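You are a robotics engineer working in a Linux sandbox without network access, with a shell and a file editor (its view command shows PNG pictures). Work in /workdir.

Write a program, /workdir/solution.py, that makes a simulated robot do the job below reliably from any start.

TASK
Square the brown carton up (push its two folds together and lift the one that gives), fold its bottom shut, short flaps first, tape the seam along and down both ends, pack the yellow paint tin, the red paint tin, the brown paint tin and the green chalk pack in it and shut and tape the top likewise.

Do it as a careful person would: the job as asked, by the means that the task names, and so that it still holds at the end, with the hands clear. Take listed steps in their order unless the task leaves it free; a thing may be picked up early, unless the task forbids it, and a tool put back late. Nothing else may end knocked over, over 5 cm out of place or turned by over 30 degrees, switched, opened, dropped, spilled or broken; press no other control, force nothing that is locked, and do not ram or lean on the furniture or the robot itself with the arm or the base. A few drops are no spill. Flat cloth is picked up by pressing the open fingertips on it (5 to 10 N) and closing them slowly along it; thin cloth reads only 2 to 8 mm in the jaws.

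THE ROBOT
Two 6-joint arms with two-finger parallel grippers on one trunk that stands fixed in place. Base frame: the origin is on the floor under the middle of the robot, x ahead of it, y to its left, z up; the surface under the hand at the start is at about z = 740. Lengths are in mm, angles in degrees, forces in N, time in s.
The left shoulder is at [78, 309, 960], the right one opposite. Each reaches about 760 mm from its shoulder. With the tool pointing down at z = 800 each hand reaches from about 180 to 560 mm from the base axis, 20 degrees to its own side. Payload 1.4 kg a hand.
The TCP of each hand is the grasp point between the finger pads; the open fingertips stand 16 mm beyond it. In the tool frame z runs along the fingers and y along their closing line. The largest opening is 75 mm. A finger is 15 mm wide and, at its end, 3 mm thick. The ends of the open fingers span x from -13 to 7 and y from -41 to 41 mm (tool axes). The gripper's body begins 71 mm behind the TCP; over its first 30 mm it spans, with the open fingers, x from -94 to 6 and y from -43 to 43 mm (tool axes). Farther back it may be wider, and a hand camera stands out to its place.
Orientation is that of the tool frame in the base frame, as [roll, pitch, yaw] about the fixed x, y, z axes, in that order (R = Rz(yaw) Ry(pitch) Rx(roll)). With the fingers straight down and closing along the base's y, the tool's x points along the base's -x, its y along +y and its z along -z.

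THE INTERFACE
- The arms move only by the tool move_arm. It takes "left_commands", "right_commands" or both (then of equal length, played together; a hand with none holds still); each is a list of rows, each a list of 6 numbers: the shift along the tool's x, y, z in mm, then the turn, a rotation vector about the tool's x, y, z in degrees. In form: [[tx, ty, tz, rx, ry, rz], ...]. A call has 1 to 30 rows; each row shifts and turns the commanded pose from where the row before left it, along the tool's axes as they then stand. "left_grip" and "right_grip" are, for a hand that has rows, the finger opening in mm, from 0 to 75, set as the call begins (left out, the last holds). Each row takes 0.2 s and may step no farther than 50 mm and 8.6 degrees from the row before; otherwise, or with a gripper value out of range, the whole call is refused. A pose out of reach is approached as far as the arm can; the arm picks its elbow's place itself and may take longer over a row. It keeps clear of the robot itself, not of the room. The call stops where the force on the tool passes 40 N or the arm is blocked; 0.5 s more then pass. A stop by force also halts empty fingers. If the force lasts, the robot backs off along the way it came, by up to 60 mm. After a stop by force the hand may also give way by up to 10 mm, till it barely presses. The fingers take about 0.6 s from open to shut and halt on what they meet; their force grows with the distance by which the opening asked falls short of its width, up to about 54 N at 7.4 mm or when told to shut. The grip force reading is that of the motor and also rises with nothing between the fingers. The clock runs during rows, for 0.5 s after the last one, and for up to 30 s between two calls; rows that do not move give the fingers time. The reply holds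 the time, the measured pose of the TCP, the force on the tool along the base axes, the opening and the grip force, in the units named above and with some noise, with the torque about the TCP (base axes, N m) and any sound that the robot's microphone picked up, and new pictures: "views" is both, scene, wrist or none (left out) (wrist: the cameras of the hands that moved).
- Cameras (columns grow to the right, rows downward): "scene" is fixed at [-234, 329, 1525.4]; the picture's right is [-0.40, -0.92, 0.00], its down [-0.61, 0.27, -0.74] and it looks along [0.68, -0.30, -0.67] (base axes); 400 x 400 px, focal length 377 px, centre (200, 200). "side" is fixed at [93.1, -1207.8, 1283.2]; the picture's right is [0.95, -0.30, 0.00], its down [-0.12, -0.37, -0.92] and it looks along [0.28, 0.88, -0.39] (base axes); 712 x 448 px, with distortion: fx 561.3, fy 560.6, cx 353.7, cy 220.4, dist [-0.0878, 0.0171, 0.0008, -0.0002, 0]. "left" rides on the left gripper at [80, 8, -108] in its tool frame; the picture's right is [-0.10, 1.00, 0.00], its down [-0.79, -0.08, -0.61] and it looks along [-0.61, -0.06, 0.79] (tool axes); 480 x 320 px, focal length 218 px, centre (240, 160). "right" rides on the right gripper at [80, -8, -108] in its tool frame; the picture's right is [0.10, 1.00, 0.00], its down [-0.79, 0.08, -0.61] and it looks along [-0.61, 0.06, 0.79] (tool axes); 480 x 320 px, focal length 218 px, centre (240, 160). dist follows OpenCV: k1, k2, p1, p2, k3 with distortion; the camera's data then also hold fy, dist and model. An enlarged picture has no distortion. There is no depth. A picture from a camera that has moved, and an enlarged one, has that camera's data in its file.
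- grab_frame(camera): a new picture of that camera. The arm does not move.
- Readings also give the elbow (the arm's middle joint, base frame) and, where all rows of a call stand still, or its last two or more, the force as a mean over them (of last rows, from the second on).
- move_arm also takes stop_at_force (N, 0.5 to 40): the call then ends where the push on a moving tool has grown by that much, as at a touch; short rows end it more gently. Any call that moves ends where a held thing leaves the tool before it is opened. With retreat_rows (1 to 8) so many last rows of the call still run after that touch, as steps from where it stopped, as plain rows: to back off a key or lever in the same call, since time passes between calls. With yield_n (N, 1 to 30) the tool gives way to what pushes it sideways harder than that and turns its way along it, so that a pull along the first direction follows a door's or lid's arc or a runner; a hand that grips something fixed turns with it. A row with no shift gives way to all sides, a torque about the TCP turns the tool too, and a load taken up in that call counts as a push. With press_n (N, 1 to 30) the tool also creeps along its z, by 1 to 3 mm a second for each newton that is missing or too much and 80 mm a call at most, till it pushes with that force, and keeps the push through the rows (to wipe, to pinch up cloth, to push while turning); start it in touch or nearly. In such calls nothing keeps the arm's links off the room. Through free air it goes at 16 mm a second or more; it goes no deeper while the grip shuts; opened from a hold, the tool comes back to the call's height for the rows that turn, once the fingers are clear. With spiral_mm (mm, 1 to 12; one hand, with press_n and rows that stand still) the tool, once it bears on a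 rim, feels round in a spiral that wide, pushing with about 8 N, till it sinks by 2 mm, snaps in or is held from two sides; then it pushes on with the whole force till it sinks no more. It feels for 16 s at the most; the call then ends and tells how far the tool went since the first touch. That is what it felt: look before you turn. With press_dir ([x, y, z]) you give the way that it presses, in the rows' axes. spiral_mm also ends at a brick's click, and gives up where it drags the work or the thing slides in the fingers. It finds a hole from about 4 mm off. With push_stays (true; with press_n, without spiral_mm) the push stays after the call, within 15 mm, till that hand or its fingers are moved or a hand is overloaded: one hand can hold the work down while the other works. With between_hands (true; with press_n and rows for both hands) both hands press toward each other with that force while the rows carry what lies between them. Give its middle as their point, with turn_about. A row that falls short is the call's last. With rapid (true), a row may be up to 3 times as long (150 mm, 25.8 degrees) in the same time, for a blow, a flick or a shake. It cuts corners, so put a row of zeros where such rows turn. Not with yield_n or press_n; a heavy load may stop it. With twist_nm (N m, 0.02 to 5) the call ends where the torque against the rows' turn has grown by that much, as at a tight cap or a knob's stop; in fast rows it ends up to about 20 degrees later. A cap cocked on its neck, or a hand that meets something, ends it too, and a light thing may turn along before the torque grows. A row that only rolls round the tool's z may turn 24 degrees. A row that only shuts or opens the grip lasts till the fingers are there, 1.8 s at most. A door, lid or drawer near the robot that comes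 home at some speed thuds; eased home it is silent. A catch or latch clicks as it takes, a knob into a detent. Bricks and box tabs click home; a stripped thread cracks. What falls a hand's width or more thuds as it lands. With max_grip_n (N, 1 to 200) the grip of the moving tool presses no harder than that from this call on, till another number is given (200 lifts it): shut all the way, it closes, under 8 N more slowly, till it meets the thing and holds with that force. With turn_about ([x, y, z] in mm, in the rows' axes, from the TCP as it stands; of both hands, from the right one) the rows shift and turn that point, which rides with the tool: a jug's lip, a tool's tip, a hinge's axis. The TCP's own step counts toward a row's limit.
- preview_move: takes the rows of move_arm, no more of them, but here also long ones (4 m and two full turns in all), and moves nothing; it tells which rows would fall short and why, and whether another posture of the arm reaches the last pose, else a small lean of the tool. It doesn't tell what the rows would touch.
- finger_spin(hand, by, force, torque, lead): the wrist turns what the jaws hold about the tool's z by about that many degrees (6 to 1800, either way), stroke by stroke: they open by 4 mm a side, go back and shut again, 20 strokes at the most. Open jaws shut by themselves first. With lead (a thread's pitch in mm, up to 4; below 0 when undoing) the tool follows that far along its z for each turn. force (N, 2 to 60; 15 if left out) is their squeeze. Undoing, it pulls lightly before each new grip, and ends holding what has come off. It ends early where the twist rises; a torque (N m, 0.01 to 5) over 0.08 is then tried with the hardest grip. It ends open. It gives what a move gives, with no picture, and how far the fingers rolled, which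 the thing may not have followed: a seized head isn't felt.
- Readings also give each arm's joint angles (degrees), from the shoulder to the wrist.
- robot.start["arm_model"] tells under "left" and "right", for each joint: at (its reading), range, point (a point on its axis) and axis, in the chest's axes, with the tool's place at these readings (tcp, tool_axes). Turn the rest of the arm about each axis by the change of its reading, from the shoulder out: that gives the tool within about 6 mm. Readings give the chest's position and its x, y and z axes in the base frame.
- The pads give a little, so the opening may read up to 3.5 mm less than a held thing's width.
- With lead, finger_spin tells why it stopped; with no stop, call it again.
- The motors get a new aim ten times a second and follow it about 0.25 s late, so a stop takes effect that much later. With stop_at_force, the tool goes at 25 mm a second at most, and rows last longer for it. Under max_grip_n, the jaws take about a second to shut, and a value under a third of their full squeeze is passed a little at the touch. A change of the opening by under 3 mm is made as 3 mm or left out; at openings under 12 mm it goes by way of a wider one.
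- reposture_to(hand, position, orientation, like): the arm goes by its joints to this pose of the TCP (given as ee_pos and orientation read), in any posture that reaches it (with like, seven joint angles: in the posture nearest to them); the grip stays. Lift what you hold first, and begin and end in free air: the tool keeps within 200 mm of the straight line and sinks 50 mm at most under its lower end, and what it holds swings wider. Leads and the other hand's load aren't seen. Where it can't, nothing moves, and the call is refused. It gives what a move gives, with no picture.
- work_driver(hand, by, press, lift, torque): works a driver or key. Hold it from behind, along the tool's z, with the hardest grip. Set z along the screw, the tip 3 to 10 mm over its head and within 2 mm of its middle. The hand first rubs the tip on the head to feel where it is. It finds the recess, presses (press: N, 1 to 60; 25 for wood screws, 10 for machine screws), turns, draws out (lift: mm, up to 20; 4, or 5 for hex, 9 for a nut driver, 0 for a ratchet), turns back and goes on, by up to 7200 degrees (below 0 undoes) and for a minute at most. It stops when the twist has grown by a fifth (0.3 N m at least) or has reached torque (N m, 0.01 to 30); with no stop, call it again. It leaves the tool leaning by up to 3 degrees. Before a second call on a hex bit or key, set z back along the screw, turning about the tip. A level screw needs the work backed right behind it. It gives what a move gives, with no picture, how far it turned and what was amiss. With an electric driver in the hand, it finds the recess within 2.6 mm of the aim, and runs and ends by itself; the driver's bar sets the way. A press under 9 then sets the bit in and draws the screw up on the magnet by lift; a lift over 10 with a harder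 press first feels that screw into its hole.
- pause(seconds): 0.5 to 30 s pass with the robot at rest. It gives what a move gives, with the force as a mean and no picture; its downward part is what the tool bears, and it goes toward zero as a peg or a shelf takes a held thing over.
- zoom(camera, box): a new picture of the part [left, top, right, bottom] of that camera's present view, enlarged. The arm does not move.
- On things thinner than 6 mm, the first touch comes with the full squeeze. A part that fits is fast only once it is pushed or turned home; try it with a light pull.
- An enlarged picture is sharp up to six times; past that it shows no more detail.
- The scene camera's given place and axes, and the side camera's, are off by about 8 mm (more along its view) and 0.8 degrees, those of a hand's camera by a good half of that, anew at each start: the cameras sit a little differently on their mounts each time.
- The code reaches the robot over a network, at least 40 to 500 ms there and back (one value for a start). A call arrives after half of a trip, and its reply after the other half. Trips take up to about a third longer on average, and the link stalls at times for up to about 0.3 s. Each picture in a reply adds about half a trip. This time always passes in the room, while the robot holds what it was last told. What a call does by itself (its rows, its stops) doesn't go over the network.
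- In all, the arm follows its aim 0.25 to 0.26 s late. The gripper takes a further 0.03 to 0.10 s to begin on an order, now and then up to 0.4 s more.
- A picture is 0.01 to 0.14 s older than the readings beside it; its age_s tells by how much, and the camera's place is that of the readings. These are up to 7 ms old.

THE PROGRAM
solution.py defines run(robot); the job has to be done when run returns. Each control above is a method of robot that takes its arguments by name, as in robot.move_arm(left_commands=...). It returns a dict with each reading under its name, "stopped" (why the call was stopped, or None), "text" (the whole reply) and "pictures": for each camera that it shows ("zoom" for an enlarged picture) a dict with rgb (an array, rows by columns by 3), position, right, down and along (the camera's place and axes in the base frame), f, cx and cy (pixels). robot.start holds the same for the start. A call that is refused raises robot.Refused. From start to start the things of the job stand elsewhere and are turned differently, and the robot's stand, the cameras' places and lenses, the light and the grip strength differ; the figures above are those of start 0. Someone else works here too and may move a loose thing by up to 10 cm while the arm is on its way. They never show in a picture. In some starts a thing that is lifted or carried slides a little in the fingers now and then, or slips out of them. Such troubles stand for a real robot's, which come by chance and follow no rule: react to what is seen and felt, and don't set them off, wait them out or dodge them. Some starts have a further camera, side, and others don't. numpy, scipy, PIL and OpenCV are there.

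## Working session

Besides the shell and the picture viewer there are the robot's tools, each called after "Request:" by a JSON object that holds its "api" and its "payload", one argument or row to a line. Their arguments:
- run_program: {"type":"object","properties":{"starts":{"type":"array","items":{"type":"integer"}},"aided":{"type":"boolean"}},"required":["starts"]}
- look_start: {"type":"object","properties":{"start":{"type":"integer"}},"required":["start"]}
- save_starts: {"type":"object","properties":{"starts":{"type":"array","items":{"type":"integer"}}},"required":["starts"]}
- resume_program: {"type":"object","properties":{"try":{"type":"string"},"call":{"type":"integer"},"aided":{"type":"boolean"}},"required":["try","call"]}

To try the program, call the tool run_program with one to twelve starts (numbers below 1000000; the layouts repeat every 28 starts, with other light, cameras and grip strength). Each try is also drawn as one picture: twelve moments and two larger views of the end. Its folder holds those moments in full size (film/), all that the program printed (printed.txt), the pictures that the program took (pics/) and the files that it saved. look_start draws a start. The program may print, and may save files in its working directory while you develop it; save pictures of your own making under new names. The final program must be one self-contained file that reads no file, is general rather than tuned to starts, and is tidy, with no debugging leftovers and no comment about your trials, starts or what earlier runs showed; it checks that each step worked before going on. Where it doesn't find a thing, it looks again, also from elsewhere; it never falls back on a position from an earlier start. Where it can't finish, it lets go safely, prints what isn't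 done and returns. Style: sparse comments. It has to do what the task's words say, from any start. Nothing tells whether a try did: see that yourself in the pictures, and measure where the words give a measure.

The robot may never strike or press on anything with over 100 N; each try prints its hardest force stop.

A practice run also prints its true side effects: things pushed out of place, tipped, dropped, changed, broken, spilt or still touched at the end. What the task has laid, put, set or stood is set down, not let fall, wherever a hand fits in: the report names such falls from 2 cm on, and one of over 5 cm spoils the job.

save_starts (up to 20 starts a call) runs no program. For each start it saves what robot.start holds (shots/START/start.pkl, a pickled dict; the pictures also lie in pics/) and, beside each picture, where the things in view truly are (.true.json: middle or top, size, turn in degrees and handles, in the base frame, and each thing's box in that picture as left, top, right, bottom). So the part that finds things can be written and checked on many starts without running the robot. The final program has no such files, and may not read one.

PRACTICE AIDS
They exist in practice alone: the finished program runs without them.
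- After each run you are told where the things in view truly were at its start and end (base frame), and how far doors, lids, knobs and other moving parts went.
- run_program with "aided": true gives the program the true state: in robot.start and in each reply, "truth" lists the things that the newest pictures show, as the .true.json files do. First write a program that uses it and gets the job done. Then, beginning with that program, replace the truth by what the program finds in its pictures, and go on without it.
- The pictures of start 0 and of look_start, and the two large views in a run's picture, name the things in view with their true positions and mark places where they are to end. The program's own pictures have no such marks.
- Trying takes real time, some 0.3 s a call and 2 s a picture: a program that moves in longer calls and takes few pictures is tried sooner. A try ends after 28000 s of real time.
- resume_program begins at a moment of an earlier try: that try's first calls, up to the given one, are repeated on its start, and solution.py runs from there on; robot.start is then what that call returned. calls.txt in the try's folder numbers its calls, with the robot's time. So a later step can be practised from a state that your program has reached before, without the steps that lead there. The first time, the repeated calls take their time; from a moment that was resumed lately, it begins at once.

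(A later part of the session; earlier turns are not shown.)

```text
truly, at the end (base frame, mm): brown carton middle [544.0, 36.0, 792.0], turned -30.0 degrees; yellow paint tin middle [524.0, -81.0, 766.0], turned -178.0 degrees; red paint tin middle [496.0, 23.0, 766.0], turned -66.0 degrees; brown paint tin middle [563.0, -8.0, 766.0], turned 77.0 degrees; green chalk pack middle [463.0, -37.0, 760.0], turned -120.0 degrees; red tape gun middle [550.0, -505.0, 769.0], turned 10.0 degrees; brown carton back wall middle [477.0, -91.0, 792.0], turned to 92.8 degrees (shut 90.0, open 0.0); brown carton back top flap middle [495.0, -60.0, 843.0], turned to 90.2 degrees (shut 90.0, open 0.0)
truly, parts that move: brown carton back bottom flap turns from 90 (shut) to 0 (open) degrees: 0 at the start, -19 to 90.2 on the way, 90 at the end; brown carton front bottom flap turns from 90 (shut) to 0 (open) degrees: 0 at the start, -1.1 to 90.4 on the way, 90 at the end; brown carton left bottom flap turns from 90 (shut) to 0 (open) degrees: 0 at the start, 0 to 150.1 on the way, 89.7 at the end; brown carton right bottom flap turns from 90 (shut) to 0 (open) degrees: -0 at the start, -0 to 131.8 on the way, 89.7 at the end; brown carton back wall turns from 90 (shut) to 0 (open) degrees: 178 at the start, 45 to 178 on the way, 92.8 at the end; brown carton left wall turns from 90 (shut) to 0 (open) degrees: 2 at the start, 2 to 135 on the way, 87.2 at the end; brown carton back top flap turns from 90 (shut) to 0 (open) degrees: 0 at the start, -0.3 to 90.4 on the way, 90.2 at the end; brown carton front top flap turns from 90 (shut) to 0 (open) degrees: 0 at the start, -0.1 to 90.3 on the way, 90.2 at the end
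done 1240

start 48: the program ran to its end; ended at 2049 s after 1137 calls; force stops 0; side effects: none; picture: runs/113_start48/film.png
truly, at the start (base frame, mm): brown carton middle [429.0, -110.0, 742.0], turned 10.0 degrees; yellow paint tin middle [593.0, 124.0, 759.0], turned -49.0 degrees; brown carton inside top [436.0, -154.0, 813.0], turned 10.0 degrees; red paint tin middle [365.0, 180.0, 759.0], turned -156.0 degrees; brown paint tin middle [584.0, 248.0, 759.0], turned -100.0 degrees; green chalk pack middle [308.0, 79.0, 753.0], turned -107.0 degrees; brown carton left wall middle [399.0, -115.0, 748.0], turned to 2.0 degrees (shut 90.0, open 0.0); brown carton left top flap middle [386.0, -34.0, 748.0], turned to 0.0 degrees (shut 90.0, open 0.0); brown carton left bottom flap middle [413.0, -196.0, 748.0], turned to 0.0 degrees (shut 90.0, open 0.0); brown carton front top flap middle [415.0, -25.0, 742.0], turned to 0.0 degrees (shut 90.0, open 0.0); brown carton front bottom flap middle [443.0, -195.0, 742.0], turned to 0.0 degrees (shut 90.0, open 0.0); brown carton back wall middle [567.0, -87.0, 751.0], turned to 178.0 degrees (shut 90.0, open 0.0); brown carton back top flap middle [553.0, -2.0, 751.0], turned to 0.0 degrees (shut 90.0, open 0.0); brown carton back bottom flap middle [581.0, -172.0, 751.0], turned to 0.0 degrees (shut 90.0, open 0.0); brown carton right top flap middle [583.0, 0.0, 744.0], turned to -0.0 degrees (shut 90.0, open 0.0)
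truly, at the end (base frame, mm): brown carton middle [539.0, 62.0, 792.0], turned -27.0 degrees; yellow paint tin middle [525.0, -60.0, 766.0], turned 43.0 degrees; brown carton inside top [507.0, -3.0, 748.0], turned -27.0 degrees; red paint tin middle [495.0, 50.0, 766.0], turned 109.0 degrees; brown paint tin middle [562.0, 14.0, 766.0], turned 120.0 degrees; green chalk pack middle [463.0, -14.0, 760.0], turned -116.0 degrees; red tape gun middle [432.0, -541.0, 769.0], turned 20.0 degrees; brown carton left top flap middle [452.0, 27.0, 839.0], turned to 90.0 degrees (shut 90.0, open 0.0)
truly, parts that move: brown carton left wall turns from 90 (shut) to 0 (open) degrees: 2 at the start, 2 to 135 on the way, 87.2 at the end; brown carton left top flap turns from 90 (shut) to 0 (open) degrees: 0 at the start, 0 to 137.8 on the way, 90 at the end; brown carton left bottom flap turns from 90 (shut) to 0 (open) degrees: 0 at the start, 0 to 137.7 on the way, 89.7 at the end; brown carton front top flap turns from 90 (shut) to 0 (open) degrees: 0 at the start, -0.7 to 90.3 on the way, 90.3 at the end; brown carton front bottom flap turns from 90 (shut) to 0 (open) degrees: 0 at the start, -1.1 to 90.3 on the way, 90 at the end; brown carton back wall turns from 90 (shut) to 0 (open) degrees: 178 at the start, 45 to 178 on the way, 92.8 at the end; brown carton back top flap turns from 90 (shut) to 0 (open) degrees: 0 at the start, -1.9 to 90.3 on the way, 90.1 at the end; brown carton back bottom flap turns from 90 (shut) to 0 (open) degrees: 0 at the start, -20.2 to 90.3 on the way, 90 at the end
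done 1137

start 73: the program ran to its end; ended at 2091 s after 1117 calls; force stops 0; side effects: none; picture: runs/113_start73/film.png
truly, at the start (base frame, mm): brown carton middle [299.0, -123.0, 742.0], turned -78.0 degrees; yellow paint tin middle [255.0, 219.0, 759.0], turned -130.0 degrees; brown carton inside top [255.0, -132.0, 813.0], turned -78.0 degrees; red paint tin middle [466.0, 113.0, 759.0], turned -176.0 degrees; brown paint tin middle [476.0, 261.0, 759.0], turned 17.0 degrees; green chalk pack middle [320.0, 54.0, 753.0], turned -169.0 degrees; brown carton left wall middle [293.0, -93.0, 748.0], turned to 2.0 degrees (shut 90.0, open 0.0); brown carton left top flap middle [373.0, -76.0, 748.0], turned to 0.0 degrees (shut 90.0, open 0.0); brown carton front top flap middle [383.0, -105.0, 742.0], turned to 0.0 degrees (shut 90.0, open 0.0); brown carton left bottom flap middle [212.0, -111.0, 748.0], turned to 0.0 degrees (shut 90.0, open 0.0); brown carton front bottom flap middle [214.0, -141.0, 742.0], turned to 0.0 degrees (shut 90.0, open 0.0); brown carton back wall middle [328.0, -260.0, 751.0], turned to 178.0 degrees (shut 90.0, open 0.0); brown carton back top flap middle [412.0, -242.0, 751.0], turned to 0.0 degrees (shut 90.0, open 0.0); brown carton back bottom flap middle [244.0, -278.0, 751.0], turned to 0.0 degrees (shut 90.0, open 0.0); brown carton right wall middle [334.0, -289.0, 744.0], turned to 2.0 degrees (shut 90.0, open 0.0); brown carton right top flap middle [415.0, -272.0, 744.0], turned to -0.0 degrees (shut 90.0, open 0.0)
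truly, at the end (base frame, mm): brown carton middle [515.0, 36.0, 792.0], turned -33.0 degrees; yellow paint tin middle [488.0, -79.0, 766.0], turned 35.0 degrees; brown carton inside top [476.0, -24.0, 748.0], turned -33.0 degrees; red paint tin middle [468.0, 26.0, 766.0], turned 50.0 degrees; brown paint tin middle [534.0, -13.0, 766.0], turned -139.0 degrees; green chalk pack middle [432.0, -28.0, 760.0], turned -123.0 degrees; red tape gun middle [402.0, -527.0, 769.0], turned 23.0 degrees; brown carton back wall middle [443.0, -88.0, 792.0], turned to 92.8 degrees (shut 90.0, open 0.0); brown carton back top flap middle [462.0, -58.0, 843.0], turned to 90.2 degrees (shut 90.0, open 0.0)
truly, parts that move: brown carton left wall turns from 90 (shut) to 0 (open) degrees: 2 at the start, 2 to 135 on the way, 87.2 at the end; brown carton left top flap turns from 90 (shut) to 0 (open) degrees: 0 at the start, 0 to 137.9 on the way, 89.9 at the end; brown carton front top flap turns from 90 (shut) to 0 (open) degrees: 0 at the start, 0 to 90.2 on the way, 90.2 at the end; brown carton left bottom flap turns from 90 (shut) to 0 (open) degrees: 0 at the start, 0 to 139.1 on the way, 89.7 at the end; brown carton front bottom flap turns from 90 (shut) to 0 (open) degrees: 0 at the start, -0.8 to 90.3 on the way, 90 at the end; brown carton back wall turns from 90 (shut) to 0 (open) degrees: 178 at the start, 45 to 178 on the way, 92.8 at the end; brown carton back top flap turns from 90 (shut) to 0 (open) degrees: 0 at the start, -1.6 to 90.3 on the way, 90.2 at the end; brown carton back bottom flap turns from 90 (shut) to 0 (open) degrees: 0 at the start, -18.6 to 90.3 on the way, 90 at the end
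done 1117

start 87: the program ran to its end; ended at 1154 s after 535 calls; force stops 0; side effects: carton is still touched; picture: runs/113_start87/film.png
truly, at the start (base frame, mm): yellow paint tin middle [517.0, 207.0, 759.0], turned -108.0 degrees; brown carton inside top [451.0, -43.0, 813.0], turned -97.0 degrees; red paint tin middle [504.0, 114.0, 759.0], turned 166.0 degrees; brown paint tin middle [593.0, 173.0, 759.0], turned -179.0 degrees; green chalk pack middle [582.0, 327.0, 753.0], turned -18.0 degrees; brown carton front bottom flap middle [409.0, -38.0, 742.0], turned to 0.0 degrees (shut 90.0, open 0.0); brown carton left bottom flap middle [416.0, -9.0, 748.0], turned to 0.0 degrees (shut 90.0, open 0.0); brown carton back bottom flap middle [393.0, -177.0, 751.0], turned to 0.0 degrees (shut 90.0, open 0.0); brown carton right bottom flap middle [394.0, -208.0, 744.0], turned to -0.0 degrees (shut 90.0, open 0.0); brown carton left wall middle [498.0, -18.0, 748.0], turned to 2.0 degrees (shut 90.0, open 0.0); brown carton back wall middle [479.0, -187.0, 751.0], turned to 178.0 degrees (shut 90.0, open 0.0); brown carton right wall middle [475.0, -217.0, 744.0], turned to 2.0 degrees (shut 90.0, open 0.0); brown carton left top flap middle [580.0, -28.0, 748.0], turned to 0.0 degrees (shut 90.0, open 0.0); brown carton front top flap middle [581.0, -58.0, 742.0], turned to 0.0 degrees (shut 90.0, open 0.0); brown carton back top flap middle [565.0, -197.0, 751.0], turned to 0.0 degrees (shut 90.0, open 0.0); brown carton right top flap middle [557.0, -227.0, 744.0], turned to -0.0 degrees (shut 90.0, open 0.0)
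truly, at the end (base frame, mm): brown carton middle [251.0, -15.0, 796.0], turned -47.0 degrees; yellow paint tin middle [483.0, 338.0, 759.0], turned -126.0 degrees; brown carton inside top [266.0, 37.0, 861.0], turned -47.0 degrees; red paint tin middle [482.0, 439.0, 759.0], turned -169.0 degrees; brown paint tin middle [423.0, 276.0, 759.0], turned -136.0 degrees; green chalk pack middle [582.0, 327.0, 753.0], turned -18.0 degrees; red tape gun middle [413.0, -587.0, 769.0], turned 45.0 degrees; brown carton back bottom flap middle [274.0, 69.0, 902.0], turned to 52.1 degrees (shut 90.0, open 0.0); brown carton back wall middle [330.0, 91.0, 852.0], turned to 90.0 degrees (shut 90.0, open 0.0); brown carton left bottom flap middle [222.0, 82.0, 838.0], turned to 87.0 degrees (shut 90.0, open 0.0); brown carton left wall middle [227.0, 107.0, 784.0], turned to 90.0 degrees (shut 90.0, open 0.0); brown carton right wall middle [354.0, -30.0, 865.0], turned to 90.0 degrees (shut 90.0, open 0.0); brown carton back top flap middle [378.0, 93.0, 780.0], turned to 0.4 degrees (shut 90.0, open 0.0); brown carton right bottom flap middle [305.0, -8.0, 891.0], turned to 87.0 degrees (shut 90.0, open 0.0); brown carton front bottom flap middle [226.0, 4.0, 868.0], turned to 52.2 degrees (shut 90.0, open 0.0); brown carton left top flap middle [273.0, 109.0, 715.0], turned to 0.0 degrees (shut 90.0, open 0.0)
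truly, parts that move: brown carton front bottom flap turns from 90 (shut) to 0 (open) degrees: 0 at the start, -0.7 to 90.3 on the way, 52.2 at the end; brown carton left bottom flap turns from 90 (shut) to 0 (open) degrees: 0 at the start, 0 to 137.5 on the way, 87 at the end; brown carton back bottom flap turns from 90 (shut) to 0 (open) degrees: 0 at the start, -19.4 to 90.1 on the way, 52.1 at the end; brown carton right bottom flap turns from 90 (shut) to 0 (open) degrees: -0 at the start, -0 to 134.3 on the way, 87 at the end; brown carton left wall turns from 90 (shut) to 0 (open) degrees: 2 at the start, 2 to 135 on the way, 90 at the end; brown carton back wall turns from 90 (shut) to 0 (open) degrees: 178 at the start, 45 to 178 on the way, 90 at the end; brown carton right wall turns from 90 (shut) to 0 (open) degrees: 2 at the start, 2 to 135 on the way, 90 at the end; brown carton left top flap turns from 90 (shut) to 0 (open) degrees: 0 at the start, 0 to 0 on the way, 0 at the end
FAILED 5 tape the bottom 535 Trouble('the carton is not to be made out')

start 69: the program ran to its end; ended at 1997 s after 1060 calls; force stops 0; side effects: none; picture: runs/113_start69/film.png
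truly, at the start (base frame, mm): brown carton middle [403.0, -201.0, 742.0], turned -97.0 degrees; yellow paint tin middle [542.0, 79.0, 759.0], turned 51.0 degrees; brown carton inside top [359.0, -196.0, 813.0], turned -97.0 degrees; red paint tin middle [265.0, 135.0, 759.0], turned 76.0 degrees; brown paint tin middle [444.0, 207.0, 759.0], turned 149.0 degrees; green chalk pack middle [273.0, -32.0, 753.0], turned -69.0 degrees; brown carton front bottom flap middle [318.0, -192.0, 742.0], turned to 0.0 degrees (shut 90.0, open 0.0); brown carton left bottom flap middle [325.0, -162.0, 748.0], turned to 0.0 degrees (shut 90.0, open 0.0); brown carton back bottom flap middle [302.0, -331.0, 751.0], turned to 0.0 degrees (shut 90.0, open 0.0); brown carton back wall middle [388.0, -340.0, 751.0], turned to 178.0 degrees (shut 90.0, open 0.0); brown carton left wall middle [407.0, -172.0, 748.0], turned to 2.0 degrees (shut 90.0, open 0.0); brown carton right bottom flap middle [302.0, -361.0, 744.0], turned to -0.0 degrees (shut 90.0, open 0.0); brown carton right wall middle [384.0, -371.0, 744.0], turned to 2.0 degrees (shut 90.0, open 0.0); brown carton front top flap middle [489.0, -211.0, 742.0], turned to 0.0 degrees (shut 90.0, open 0.0); brown carton left top flap middle [489.0, -181.0, 748.0], turned to 0.0 degrees (shut 90.0, open 0.0); brown carton back top flap middle [473.0, -350.0, 751.0], turned to 0.0 degrees (shut 90.0, open 0.0)
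truly, at the end (base frame, mm): brown carton middle [515.0, 157.0, 792.0], turned -22.0 degrees; yellow paint tin middle [515.0, 38.0, 766.0], turned 154.0 degrees; brown carton inside top [488.0, 91.0, 748.0], turned -22.0 degrees; red paint tin middle [482.0, 137.0, 765.0], turned 78.0 degrees; brown paint tin middle [546.0, 115.0, 766.0], turned 20.0 degrees; green chalk pack middle [448.0, 74.0, 760.0], turned 68.0 degrees; red tape gun middle [405.0, -555.0, 769.0], turned 11.0 degrees; brown carton left top flap middle [430.0, 116.0, 839.0], turned to 90.0 degrees (shut 90.0, open 0.0); brown carton left wall middle [396.0, 128.0, 792.0], turned to 87.2 degrees (shut 90.0, open 0.0); brown carton front top flap middle [501.0, 124.0, 843.0], turned to 90.3 degrees (shut 90.0, open 0.0); brown carton left bottom flap middle [430.0, 116.0, 745.0], turned to 89.7 degrees (shut 90.0, open 0.0); brown carton back top flap middle [480.0, 55.0, 843.0], turned to 90.1 degrees (shut 90.0, open 0.0)
truly, parts that move: brown carton front bottom flap turns from 90 (shut) to 0 (open) degrees: 0 at the start, -0.3 to 90.4 on the way, 90 at the end; brown carton left bottom flap turns from 90 (shut) to 0 (open) degrees: 0 at the start, 0 to 152.6 on the way, 89.7 at the end; brown carton back bottom flap turns from 90 (shut) to 0 (open) degrees: 0 at the start, -19.4 to 90.3 on the way, 90 at the end; brown carton back wall turns from 90 (shut) to 0 (open) degrees: 178 at the start, 45 to 178 on the way, 92.8 at the end; brown carton left wall turns from 90 (shut) to 0 (open) degrees: 2 at the start, 2 to 135 on the way, 87.2 at the end; brown carton right bottom flap turns from 90 (shut) to 0 (open) degrees: -0 at the start, -0 to 133 on the way, 89.7 at the end; brown carton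 right wall turns from 90 (shut) to 0 (open) degrees: 2 at the start, 2 to 135 on the way, 87.2 at the end; brown carton front top flap turns from 90 (shut) to 0 (open) degrees: 0 at the start, -2.9 to 90.3 on the way, 90.3 at the end
done 1060

start 63: the program ran to its end; ended at 2688 s after 1189 calls; force stops 0; side effects: none; picture: runs/113_start63/film.png
truly, at the start (base frame, mm): yellow paint tin middle [468.0, -109.0, 759.0], turned 124.0 degrees; brown carton inside top [257.0, -200.0, 813.0], turned -63.0 degrees; red paint tin middle [393.0, 74.0, 759.0], turned -12.0 degrees; brown paint tin middle [487.0, -19.0, 759.0], turned 145.0 degrees; green chalk pack middle [314.0, 137.0, 753.0], turned 75.0 degrees; brown carton back wall middle [360.0, -305.0, 751.0], turned to 178.0 degrees (shut 90.0, open 0.0); brown carton back bottom flap middle [282.0, -343.0, 751.0], turned to 0.0 degrees (shut 90.0, open 0.0); brown carton right wall middle [373.0, -332.0, 744.0], turned to 2.0 degrees (shut 90.0, open 0.0); brown carton right bottom flap middle [299.0, -369.0, 744.0], turned to -0.0 degrees (shut 90.0, open 0.0); brown carton back top flap middle [437.0, -266.0, 751.0], turned to 0.0 degrees (shut 90.0, open 0.0); brown carton right top flap middle [447.0, -295.0, 744.0], turned to -0.0 degrees (shut 90.0, open 0.0); brown carton front bottom flap middle [220.0, -218.0, 742.0], turned to 0.0 degrees (shut 90.0, open 0.0); brown carton left wall middle [284.0, -153.0, 748.0], turned to 2.0 degrees (shut 90.0, open 0.0); brown carton left bottom flap middle [210.0, -190.0, 748.0], turned to 0.0 degrees (shut 90.0, open 0.0); brown carton front top flap middle [374.0, -141.0, 742.0], turned to 0.0 degrees (shut 90.0, open 0.0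); brown carton left top flap middle [357.0, -116.0, 748.0], turned to 0.0 degrees (shut 90.0, open 0.0)
truly, at the end (base frame, mm): brown carton middle [479.0, 163.0, 792.0], turned -15.0 degrees; yellow paint tin middle [489.0, 46.0, 766.0], turned -170.0 degrees; brown carton inside top [461.0, 94.0, 748.0], turned -15.0 degrees; red paint tin middle [434.0, 137.0, 766.0], turned -155.0 degrees; brown paint tin middle [510.0, 120.0, 766.0], turned 78.0 degrees; green chalk pack middle [416.0, 73.0, 760.0], turned -105.0 degrees; red tape gun middle [451.0, -551.0, 769.0], turned 4.0 degrees; brown carton left top flap middle [400.0, 112.0, 839.0], turned to 90.0 degrees (shut 90.0, open 0.0); brown carton front top flap middle [470.0, 129.0, 843.0], turned to 90.3 degrees (shut 90.0, open 0.0); brown carton left wall middle [366.0, 119.0, 792.0], turned to 87.2 degrees (shut 90.0, open 0.0); brown carton left bottom flap middle [400.0, 112.0, 745.0], turned to 89.7 degrees (shut 90.0, open 0.0); brown carton back top flap middle [458.0, 57.0, 843.0], turned to 90.0 degrees (shut 90.0, open 0.0); brown carton front bottom flap middle [470.0, 129.0, 742.0], turned to 90.0 degrees (shut 90.0, open 0.0); folded painting shirt middle [430.0, 743.0, 771.0], turned -89.0 degrees; brown carton right top flap middle [528.0, 74.0, 839.0], turned to 90.0 degrees (shut 90.0, open 0.0)
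truly, parts that move: brown carton back wall turns from 90 (shut) to 0 (open) degrees: 178 at the start, 45 to 178 on the way, 92.8 at the end; brown carton back bottom flap turns from 90 (shut) to 0 (open) degrees: 0 at the start, -19.9 to 90.3 on the way, 90 at the end; brown carton right wall turns from 90 (shut) to 0 (open) degrees: 2 at the start, 2 to 135 on the way, 87.2 at the end; brown carton right bottom flap turns from 90 (shut) to 0 (open) degrees: -0 at the start, -0 to 133.7 on the way, 89.7 at the end; brown carton back top flap turns from 90 (shut) to 0 (open) degrees: 0 at the start, -1.2 to 90.3 on the way, 90 at the end; brown carton right top flap turns from 90 (shut) to 0 (open) degrees: -0 at the start, -0 to 137.8 on the way, 90 at the end; brown carton front bottom flap turns from 90 (shut) to 0 (open) degrees: 0 at the start, -0.8 to 90.3 on the way, 90 at the end; brown carton left wall turns from 90 (shut) to 0 (open) degrees: 2 at the start, 2 to 135 on the way, 87.2 at the end
done 1189
```

```bash
cd /workdir; ls runs | tail -15; awk '/== 5/{f=1} f' runs/113_start87/log.txt | cut -c1-220 | head -120
```

```text
112_start55
112_start59
112_start65
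113_start28
113_start29
113_start30
113_start32
113_start33
113_start36
113_start38
113_start48
113_start63
113_start69
113_start73
113_start87
387 == 5 tape the bottom t831 real 1232 cpu 19
387 station taping_room [490 -60 -28] 10.00 -431.23
387 drag [ 485.2 -119.6  -82.2] [475. -30. -48.] (0 103.50) ((55 210) (45 120)) [14.9 10.1]
392 lags [0.5 3.9] [ 1.7 -0.5] [0. 0.]
393 lags [0.5 3.9] [ 1.4 -1.1] [ 0.2 -0.9]
394 lags [0.5 3.9] [ 1.2 -0.8] [ 0.4 -1.9]
405 look [472 -35 -44.3 r0 s87 U40,76,42,77 L-0,1,-1,1] 0.91 | true [469.5 -34.5 861. ] y-44.8 t90 s87 kb=40 fb=40 lb=88 rb=88
405 station taping_room [490 -60 -28] 10.00 -70.56
405 drag [472.2 -35.5 -44.3] [490. -60. -28.] (-90 73.50) ((45 120) (55 210)) [14.3 20.4]
412 lags [1.1 2.1] [ 4.  -0.4] [0. 0.]
413 lags [1.1 2.1] [ 3.5 -0.2] [ 0.6 -0.5]
414 lags [1.1 2.1] [3.4 1.7] [ 1.1 -1. ]
425 look [489 -59 -28.1 r0 s87 U40,75,43,81 L-1,-0,-1,1] 0.96 | true [487.1 -58.9 861. ] y-27.8 t90 s87 kb=40 fb=40 lb=88 rb=88
425 station taping_room [490 -60 -28] 10.00 10
428 close gun [ 437.9 -560.5   43.9  743.3] [ 437.  -558.8   44.5  741.5] 0.62 0.87 true [ 438.6 -556.8  769. ] 43.00 0
430 close gun [ 437.  -558.8   44.5  741.5] [ 439.4 -554.9   44.9  740.5] 0.63 0.86 true [ 438.6 -556.8  769. ] 43.00 0
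439 grip [ 0.9  1.3  1.4 -0. ] 1.00
448 grip [-1.7  1.2 -0.8 11.8] 0.70
459   LIMIT right [ -8.1   6.   53.   29.   54.   43.  -33. ]
460   LIMIT right [ -8.1   6.   53.   29.   54.   43.  -33. ]
461   LIMIT right [ -8.1   6.   53.   29.   54.   43.  -33. ]
462   LIMIT right [ -8.1   6.   53.   29.   54.   43.  -33. ]
463   LIMIT right [ -8.1   6.   53.   29.   54.   43.  -33. ]
464   LIMIT right [ -8.1   6.   53.   29.   54.   43.  -33. ]
465   LIMIT right [ -5.9   6.   52.   31.   53.   43.  -33. ]
465 roll [-171.8    0.     7. ] [14.7 -5.6 -1.4  0. ] [0. 0. 0.] 
466 roll [-161.8    0.     7. ] [15.8 -1.8  1.2  0.8] [-5.6  0.7 -0. ] 
467   LIMIT right [ -3.1   8.   48.   34.   53.   43.  -32. ]
467 roll [-151.8    0.     7. ] [25.9 -1.3  0.4  2.1] [-7.4  0.1 -0. ] 
468   LIMIT right [ -9.7   8.   50.   27.   57.   44.  -32. ]
468 roll [-141.8    0.     7. ] [36.5 -4.4 -4.1  4. ] [-8.7 -0.1 -0. ] 
469   LIMIT right [-14.2   8.   51.   23.   60.   44.  -31. ]
469 roll [-133.8    0.     7. ] [ 53.8  -3.8 -10.1   4. ] [-13.1   1.9  -0. ] 
469 TROUBLE Trouble('the roller has left the carton') tape run_tape roll
475   LIMIT right [ -4.9   7.   49.   32.   58.   44.  -29. ]
486 close gun [ 439.4 -554.9   44.9  740.5] [ 435.9 -556.1   46.6  741.7] 0.87 0.88 true [ 438.5 -555.1  769. ] 45.00 0
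493 look [583 -105 2.3 r0 s87 U41,78,38,81 L-1,-0,-1,1] 0.10 | true [294.2  38.3 824.5] y-46.8 t67 s90 kb=52 fb=52 lb=87 rb=87
499 look [708 85 -46.9 r0 s88 U34,75,47,81 L-1,-0,-1,1] 0.09 | true [294.2  38.3 824. ] y-46.8 t67 s90 kb=52 fb=52 lb=87 rb=87
499 TROUBLE Trouble('the carton is not to be made out') look
509 look [353 -189 -4.2 r0 s88 U40,75,45,81 L-1,-0,-1,1] 0.06 | true [294.2  38.3 824. ] y-46.8 t67 s90 kb=52 fb=52 lb=87 rb=87
515 look [545 -43 -26.2 r0 s86 U39,72,48,81 L-1,-0,-1,1] 0.06 | true [294.2  38.3 824. ] y-46.8 t67 s90 kb=52 fb=52 lb=87 rb=87
515 TROUBLE Trouble('the carton is not to be made out') look
525 look [512 -68 -25.1 r0 s87 U42,75,48,81 L-1,-0,-1,1] 0.05 | true [294.2  38.3 824. ] y-46.8 t67 s90 kb=52 fb=52 lb=87 rb=87
531 look [701 96 -53.2 r0 s88 U38,75,46,81 L-1,-0,-1,1] 0.10 | true [294.2  37.8 824. ] y-46.8 t67 s90 kb=52 fb=52 lb=87 rb=87
531 TROUBLE Trouble('the carton is not to be made out') look
535 FAILED (, line 1900, in do , line 1169, in look) Trouble('the carton is not to be made out')
```

```bash
cd /workdir; wc -l src/*.py; ls runs/113_start87; for d in runs/113_*; do echo "## $d"; grep -E "TROUBLE|STOP|FAILED|missed|AGAIN|LIMIT|NEAR" $d/log.txt | cut -c1-160 | head -12; done
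```

```text
    5 src/00_head.py
  449 src/10_base.py
  384 src/20_sight.py
  158 src/30_poses.py
  512 src/40_job.py
  412 src/50_steps.py
   17 src/60_run.py
 1937 total
calls.txt
film
film.png
log.txt
pics
printed.txt
solution.py
state_0.pkl
state_1.pkl
state_2.pkl
state_3.pkl
state_4.pkl
state_5.pkl
trace.txt
v_0039_calibrate.pkl
v_0041_close.pkl
v_0043_close.pkl
v_0064_close.pkl
v_0067_close.pkl
v_0069_close.pkl
v_0087_close.pkl
v_0089_close.pkl
v_0091_close.pkl
v_0108_close.pkl
v_0110_close.pkl
v_0112_close.pkl
v_0133_close.pkl
v_0154_look.pkl
v_0209_calibrate.pkl
v_0231_look.pkl
v_0245_look.pkl
v_0258_look.pkl
v_0289_look.pkl
v_0319_look.pkl
v_0337_look.pkl
v_0362_look.pkl
v_0387_look.pkl
v_0405_look.pkl
v_0425_look.pkl
v_0428_close.pkl
v_0430_close.pkl
v_0486_close.pkl
v_0493_look.pkl
v_0499_look.pkl
v_0509_look.pkl
v_0515_look.pkl
v_0525_look.pkl
v_0531_look.pkl
## runs/113_start28
## runs/113_start29
1060 TRAVEL AGAIN left [ 0.1  2.7 -7.7  4.7  0.3 -0.3]
1061   LIMIT left [-2.8 17.  66.  34.  67.  43.  14. ]
## runs/113_start30
## runs/113_start32
306 TROUBLE Trouble('the flap does not stay folded') fold_short_flaps fold
## runs/113_start33
## runs/113_start36
76 STOP stopped in row 7 (left hand): the held thing left the tool; the commanded pose is now the measured one
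76 TROUBLE Trouble('the arm was stopped (stopped in row 7 (left hand): the held thing left the tool; the commanded pose is now the measured one)') make_room cle
## runs/113_start38
127 STOP stopped in row 6 (left hand): the held thing left the tool; the commanded pose is now the measured one
127 TROUBLE Trouble('the arm was stopped (stopped in row 6 (left hand): the held thing left the tool; the commanded pose is now the measured one)') make_room cl
808 STOP stopped in row 7 (left hand): the held thing left the tool; the commanded pose is now the measured one
808 missed brown 0.00
857 STOP stopped in row 7 (left hand): the held thing left the tool; the commanded pose is now the measured one
857 missed green 0.00
915 TRAVEL AGAIN right [-0.2  3.7 -6.6  3.8  0.6 -1.1]
1192   LIMIT left [-2.5 16.  67.  35.  60.  42.  21. ]
## runs/113_start48
146 STOP stopped in row 7 (left hand): the held thing left the tool; the commanded pose is now the measured one
146 TROUBLE Trouble('the arm was stopped (stopped in row 7 (left hand): the held thing left the tool; the commanded pose is now the measured one)') make_room cl
275 TRAVEL AGAIN right [-1.   3.  -5.9  2.8  0.4  0.6]
780 TRAVEL AGAIN right [ 0.6 -2.   4.1 -2.7 -0.2  0.7]
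## runs/113_start63
95 STOP stopped in row 7 (left hand): the held thing left the tool; the commanded pose is now the measured one
95 missed red 0.00
757 STOP stopped in row 6 (left hand): the held thing left the tool; the commanded pose is now the measured one
757 missed green 0.00
999 TRAVEL AGAIN right [ -0.5   6.1 -11.5   6.2   0.1  -0.2]
1000   LIMIT right [ -0.6  20.   63.   36.   14.   39.  -16. ]
1000 TRAVEL AGAIN right [ 0.1 -3.6  3.9 -6.8 -1.4 -0.4]
1000 TROUBLE Trouble('the arm does not get where it is sent') tape run_tape travel
1004 TRAVEL AGAIN right [ 3.3  6.9 -5.  -3.9 -9.4  0.2]
1017 TRAVEL AGAIN right [-3.   1.9 -6.5  4.3 -3.8 -0.9]
1038 STOP stopped in row 6 (right hand): the held thing left the tool; the commanded pose is now the measured one
1038 missed gun 0.00
## runs/113_start69
## runs/113_start73
32 TRAVEL AGAIN right [ 3.6  3.7 -2.5  1.8  1.9  8.4]
33 TRAVEL AGAIN right [ 3.7  3.7 -2.4  1.7  2.1  8.5]
33 TROUBLE Trouble('the arm does not get where it is sent') make_room survey calibrate study travel
## runs/113_start87
235   LIMIT left [ -6.7  22.   51.   30.   84.   49.  -61. ]
236   LIMIT left [ -2.  22.  50.  35.  81.  49. -61.]
459   LIMIT right [ -8.1   6.   53.   29.   54.   43.  -33. ]
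460   LIMIT right [ -8.1   6.   53.   29.   54.   43.  -33. ]
461   LIMIT right [ -8.1   6.   53.   29.   54.   43.  -33. ]
462   LIMIT right [ -8.1   6.   53.   29.   54.   43.  -33. ]
463   LIMIT right [ -8.1   6.   53.   29.   54.   43.  -33. ]
464   LIMIT right [ -8.1   6.   53.   29.   54.   43.  -33. ]
465   LIMIT right [ -5.9   6.   52.   31.   53.   43.  -33. ]
467   LIMIT right [ -3.1   8.   48.   34.   53.   43.  -32. ]
468   LIMIT right [ -9.7   8.   50.   27.   57.   44.  -32. ]
469   LIMIT right [-14.2   8.   51.   23.   60.   44.  -31. ]
```

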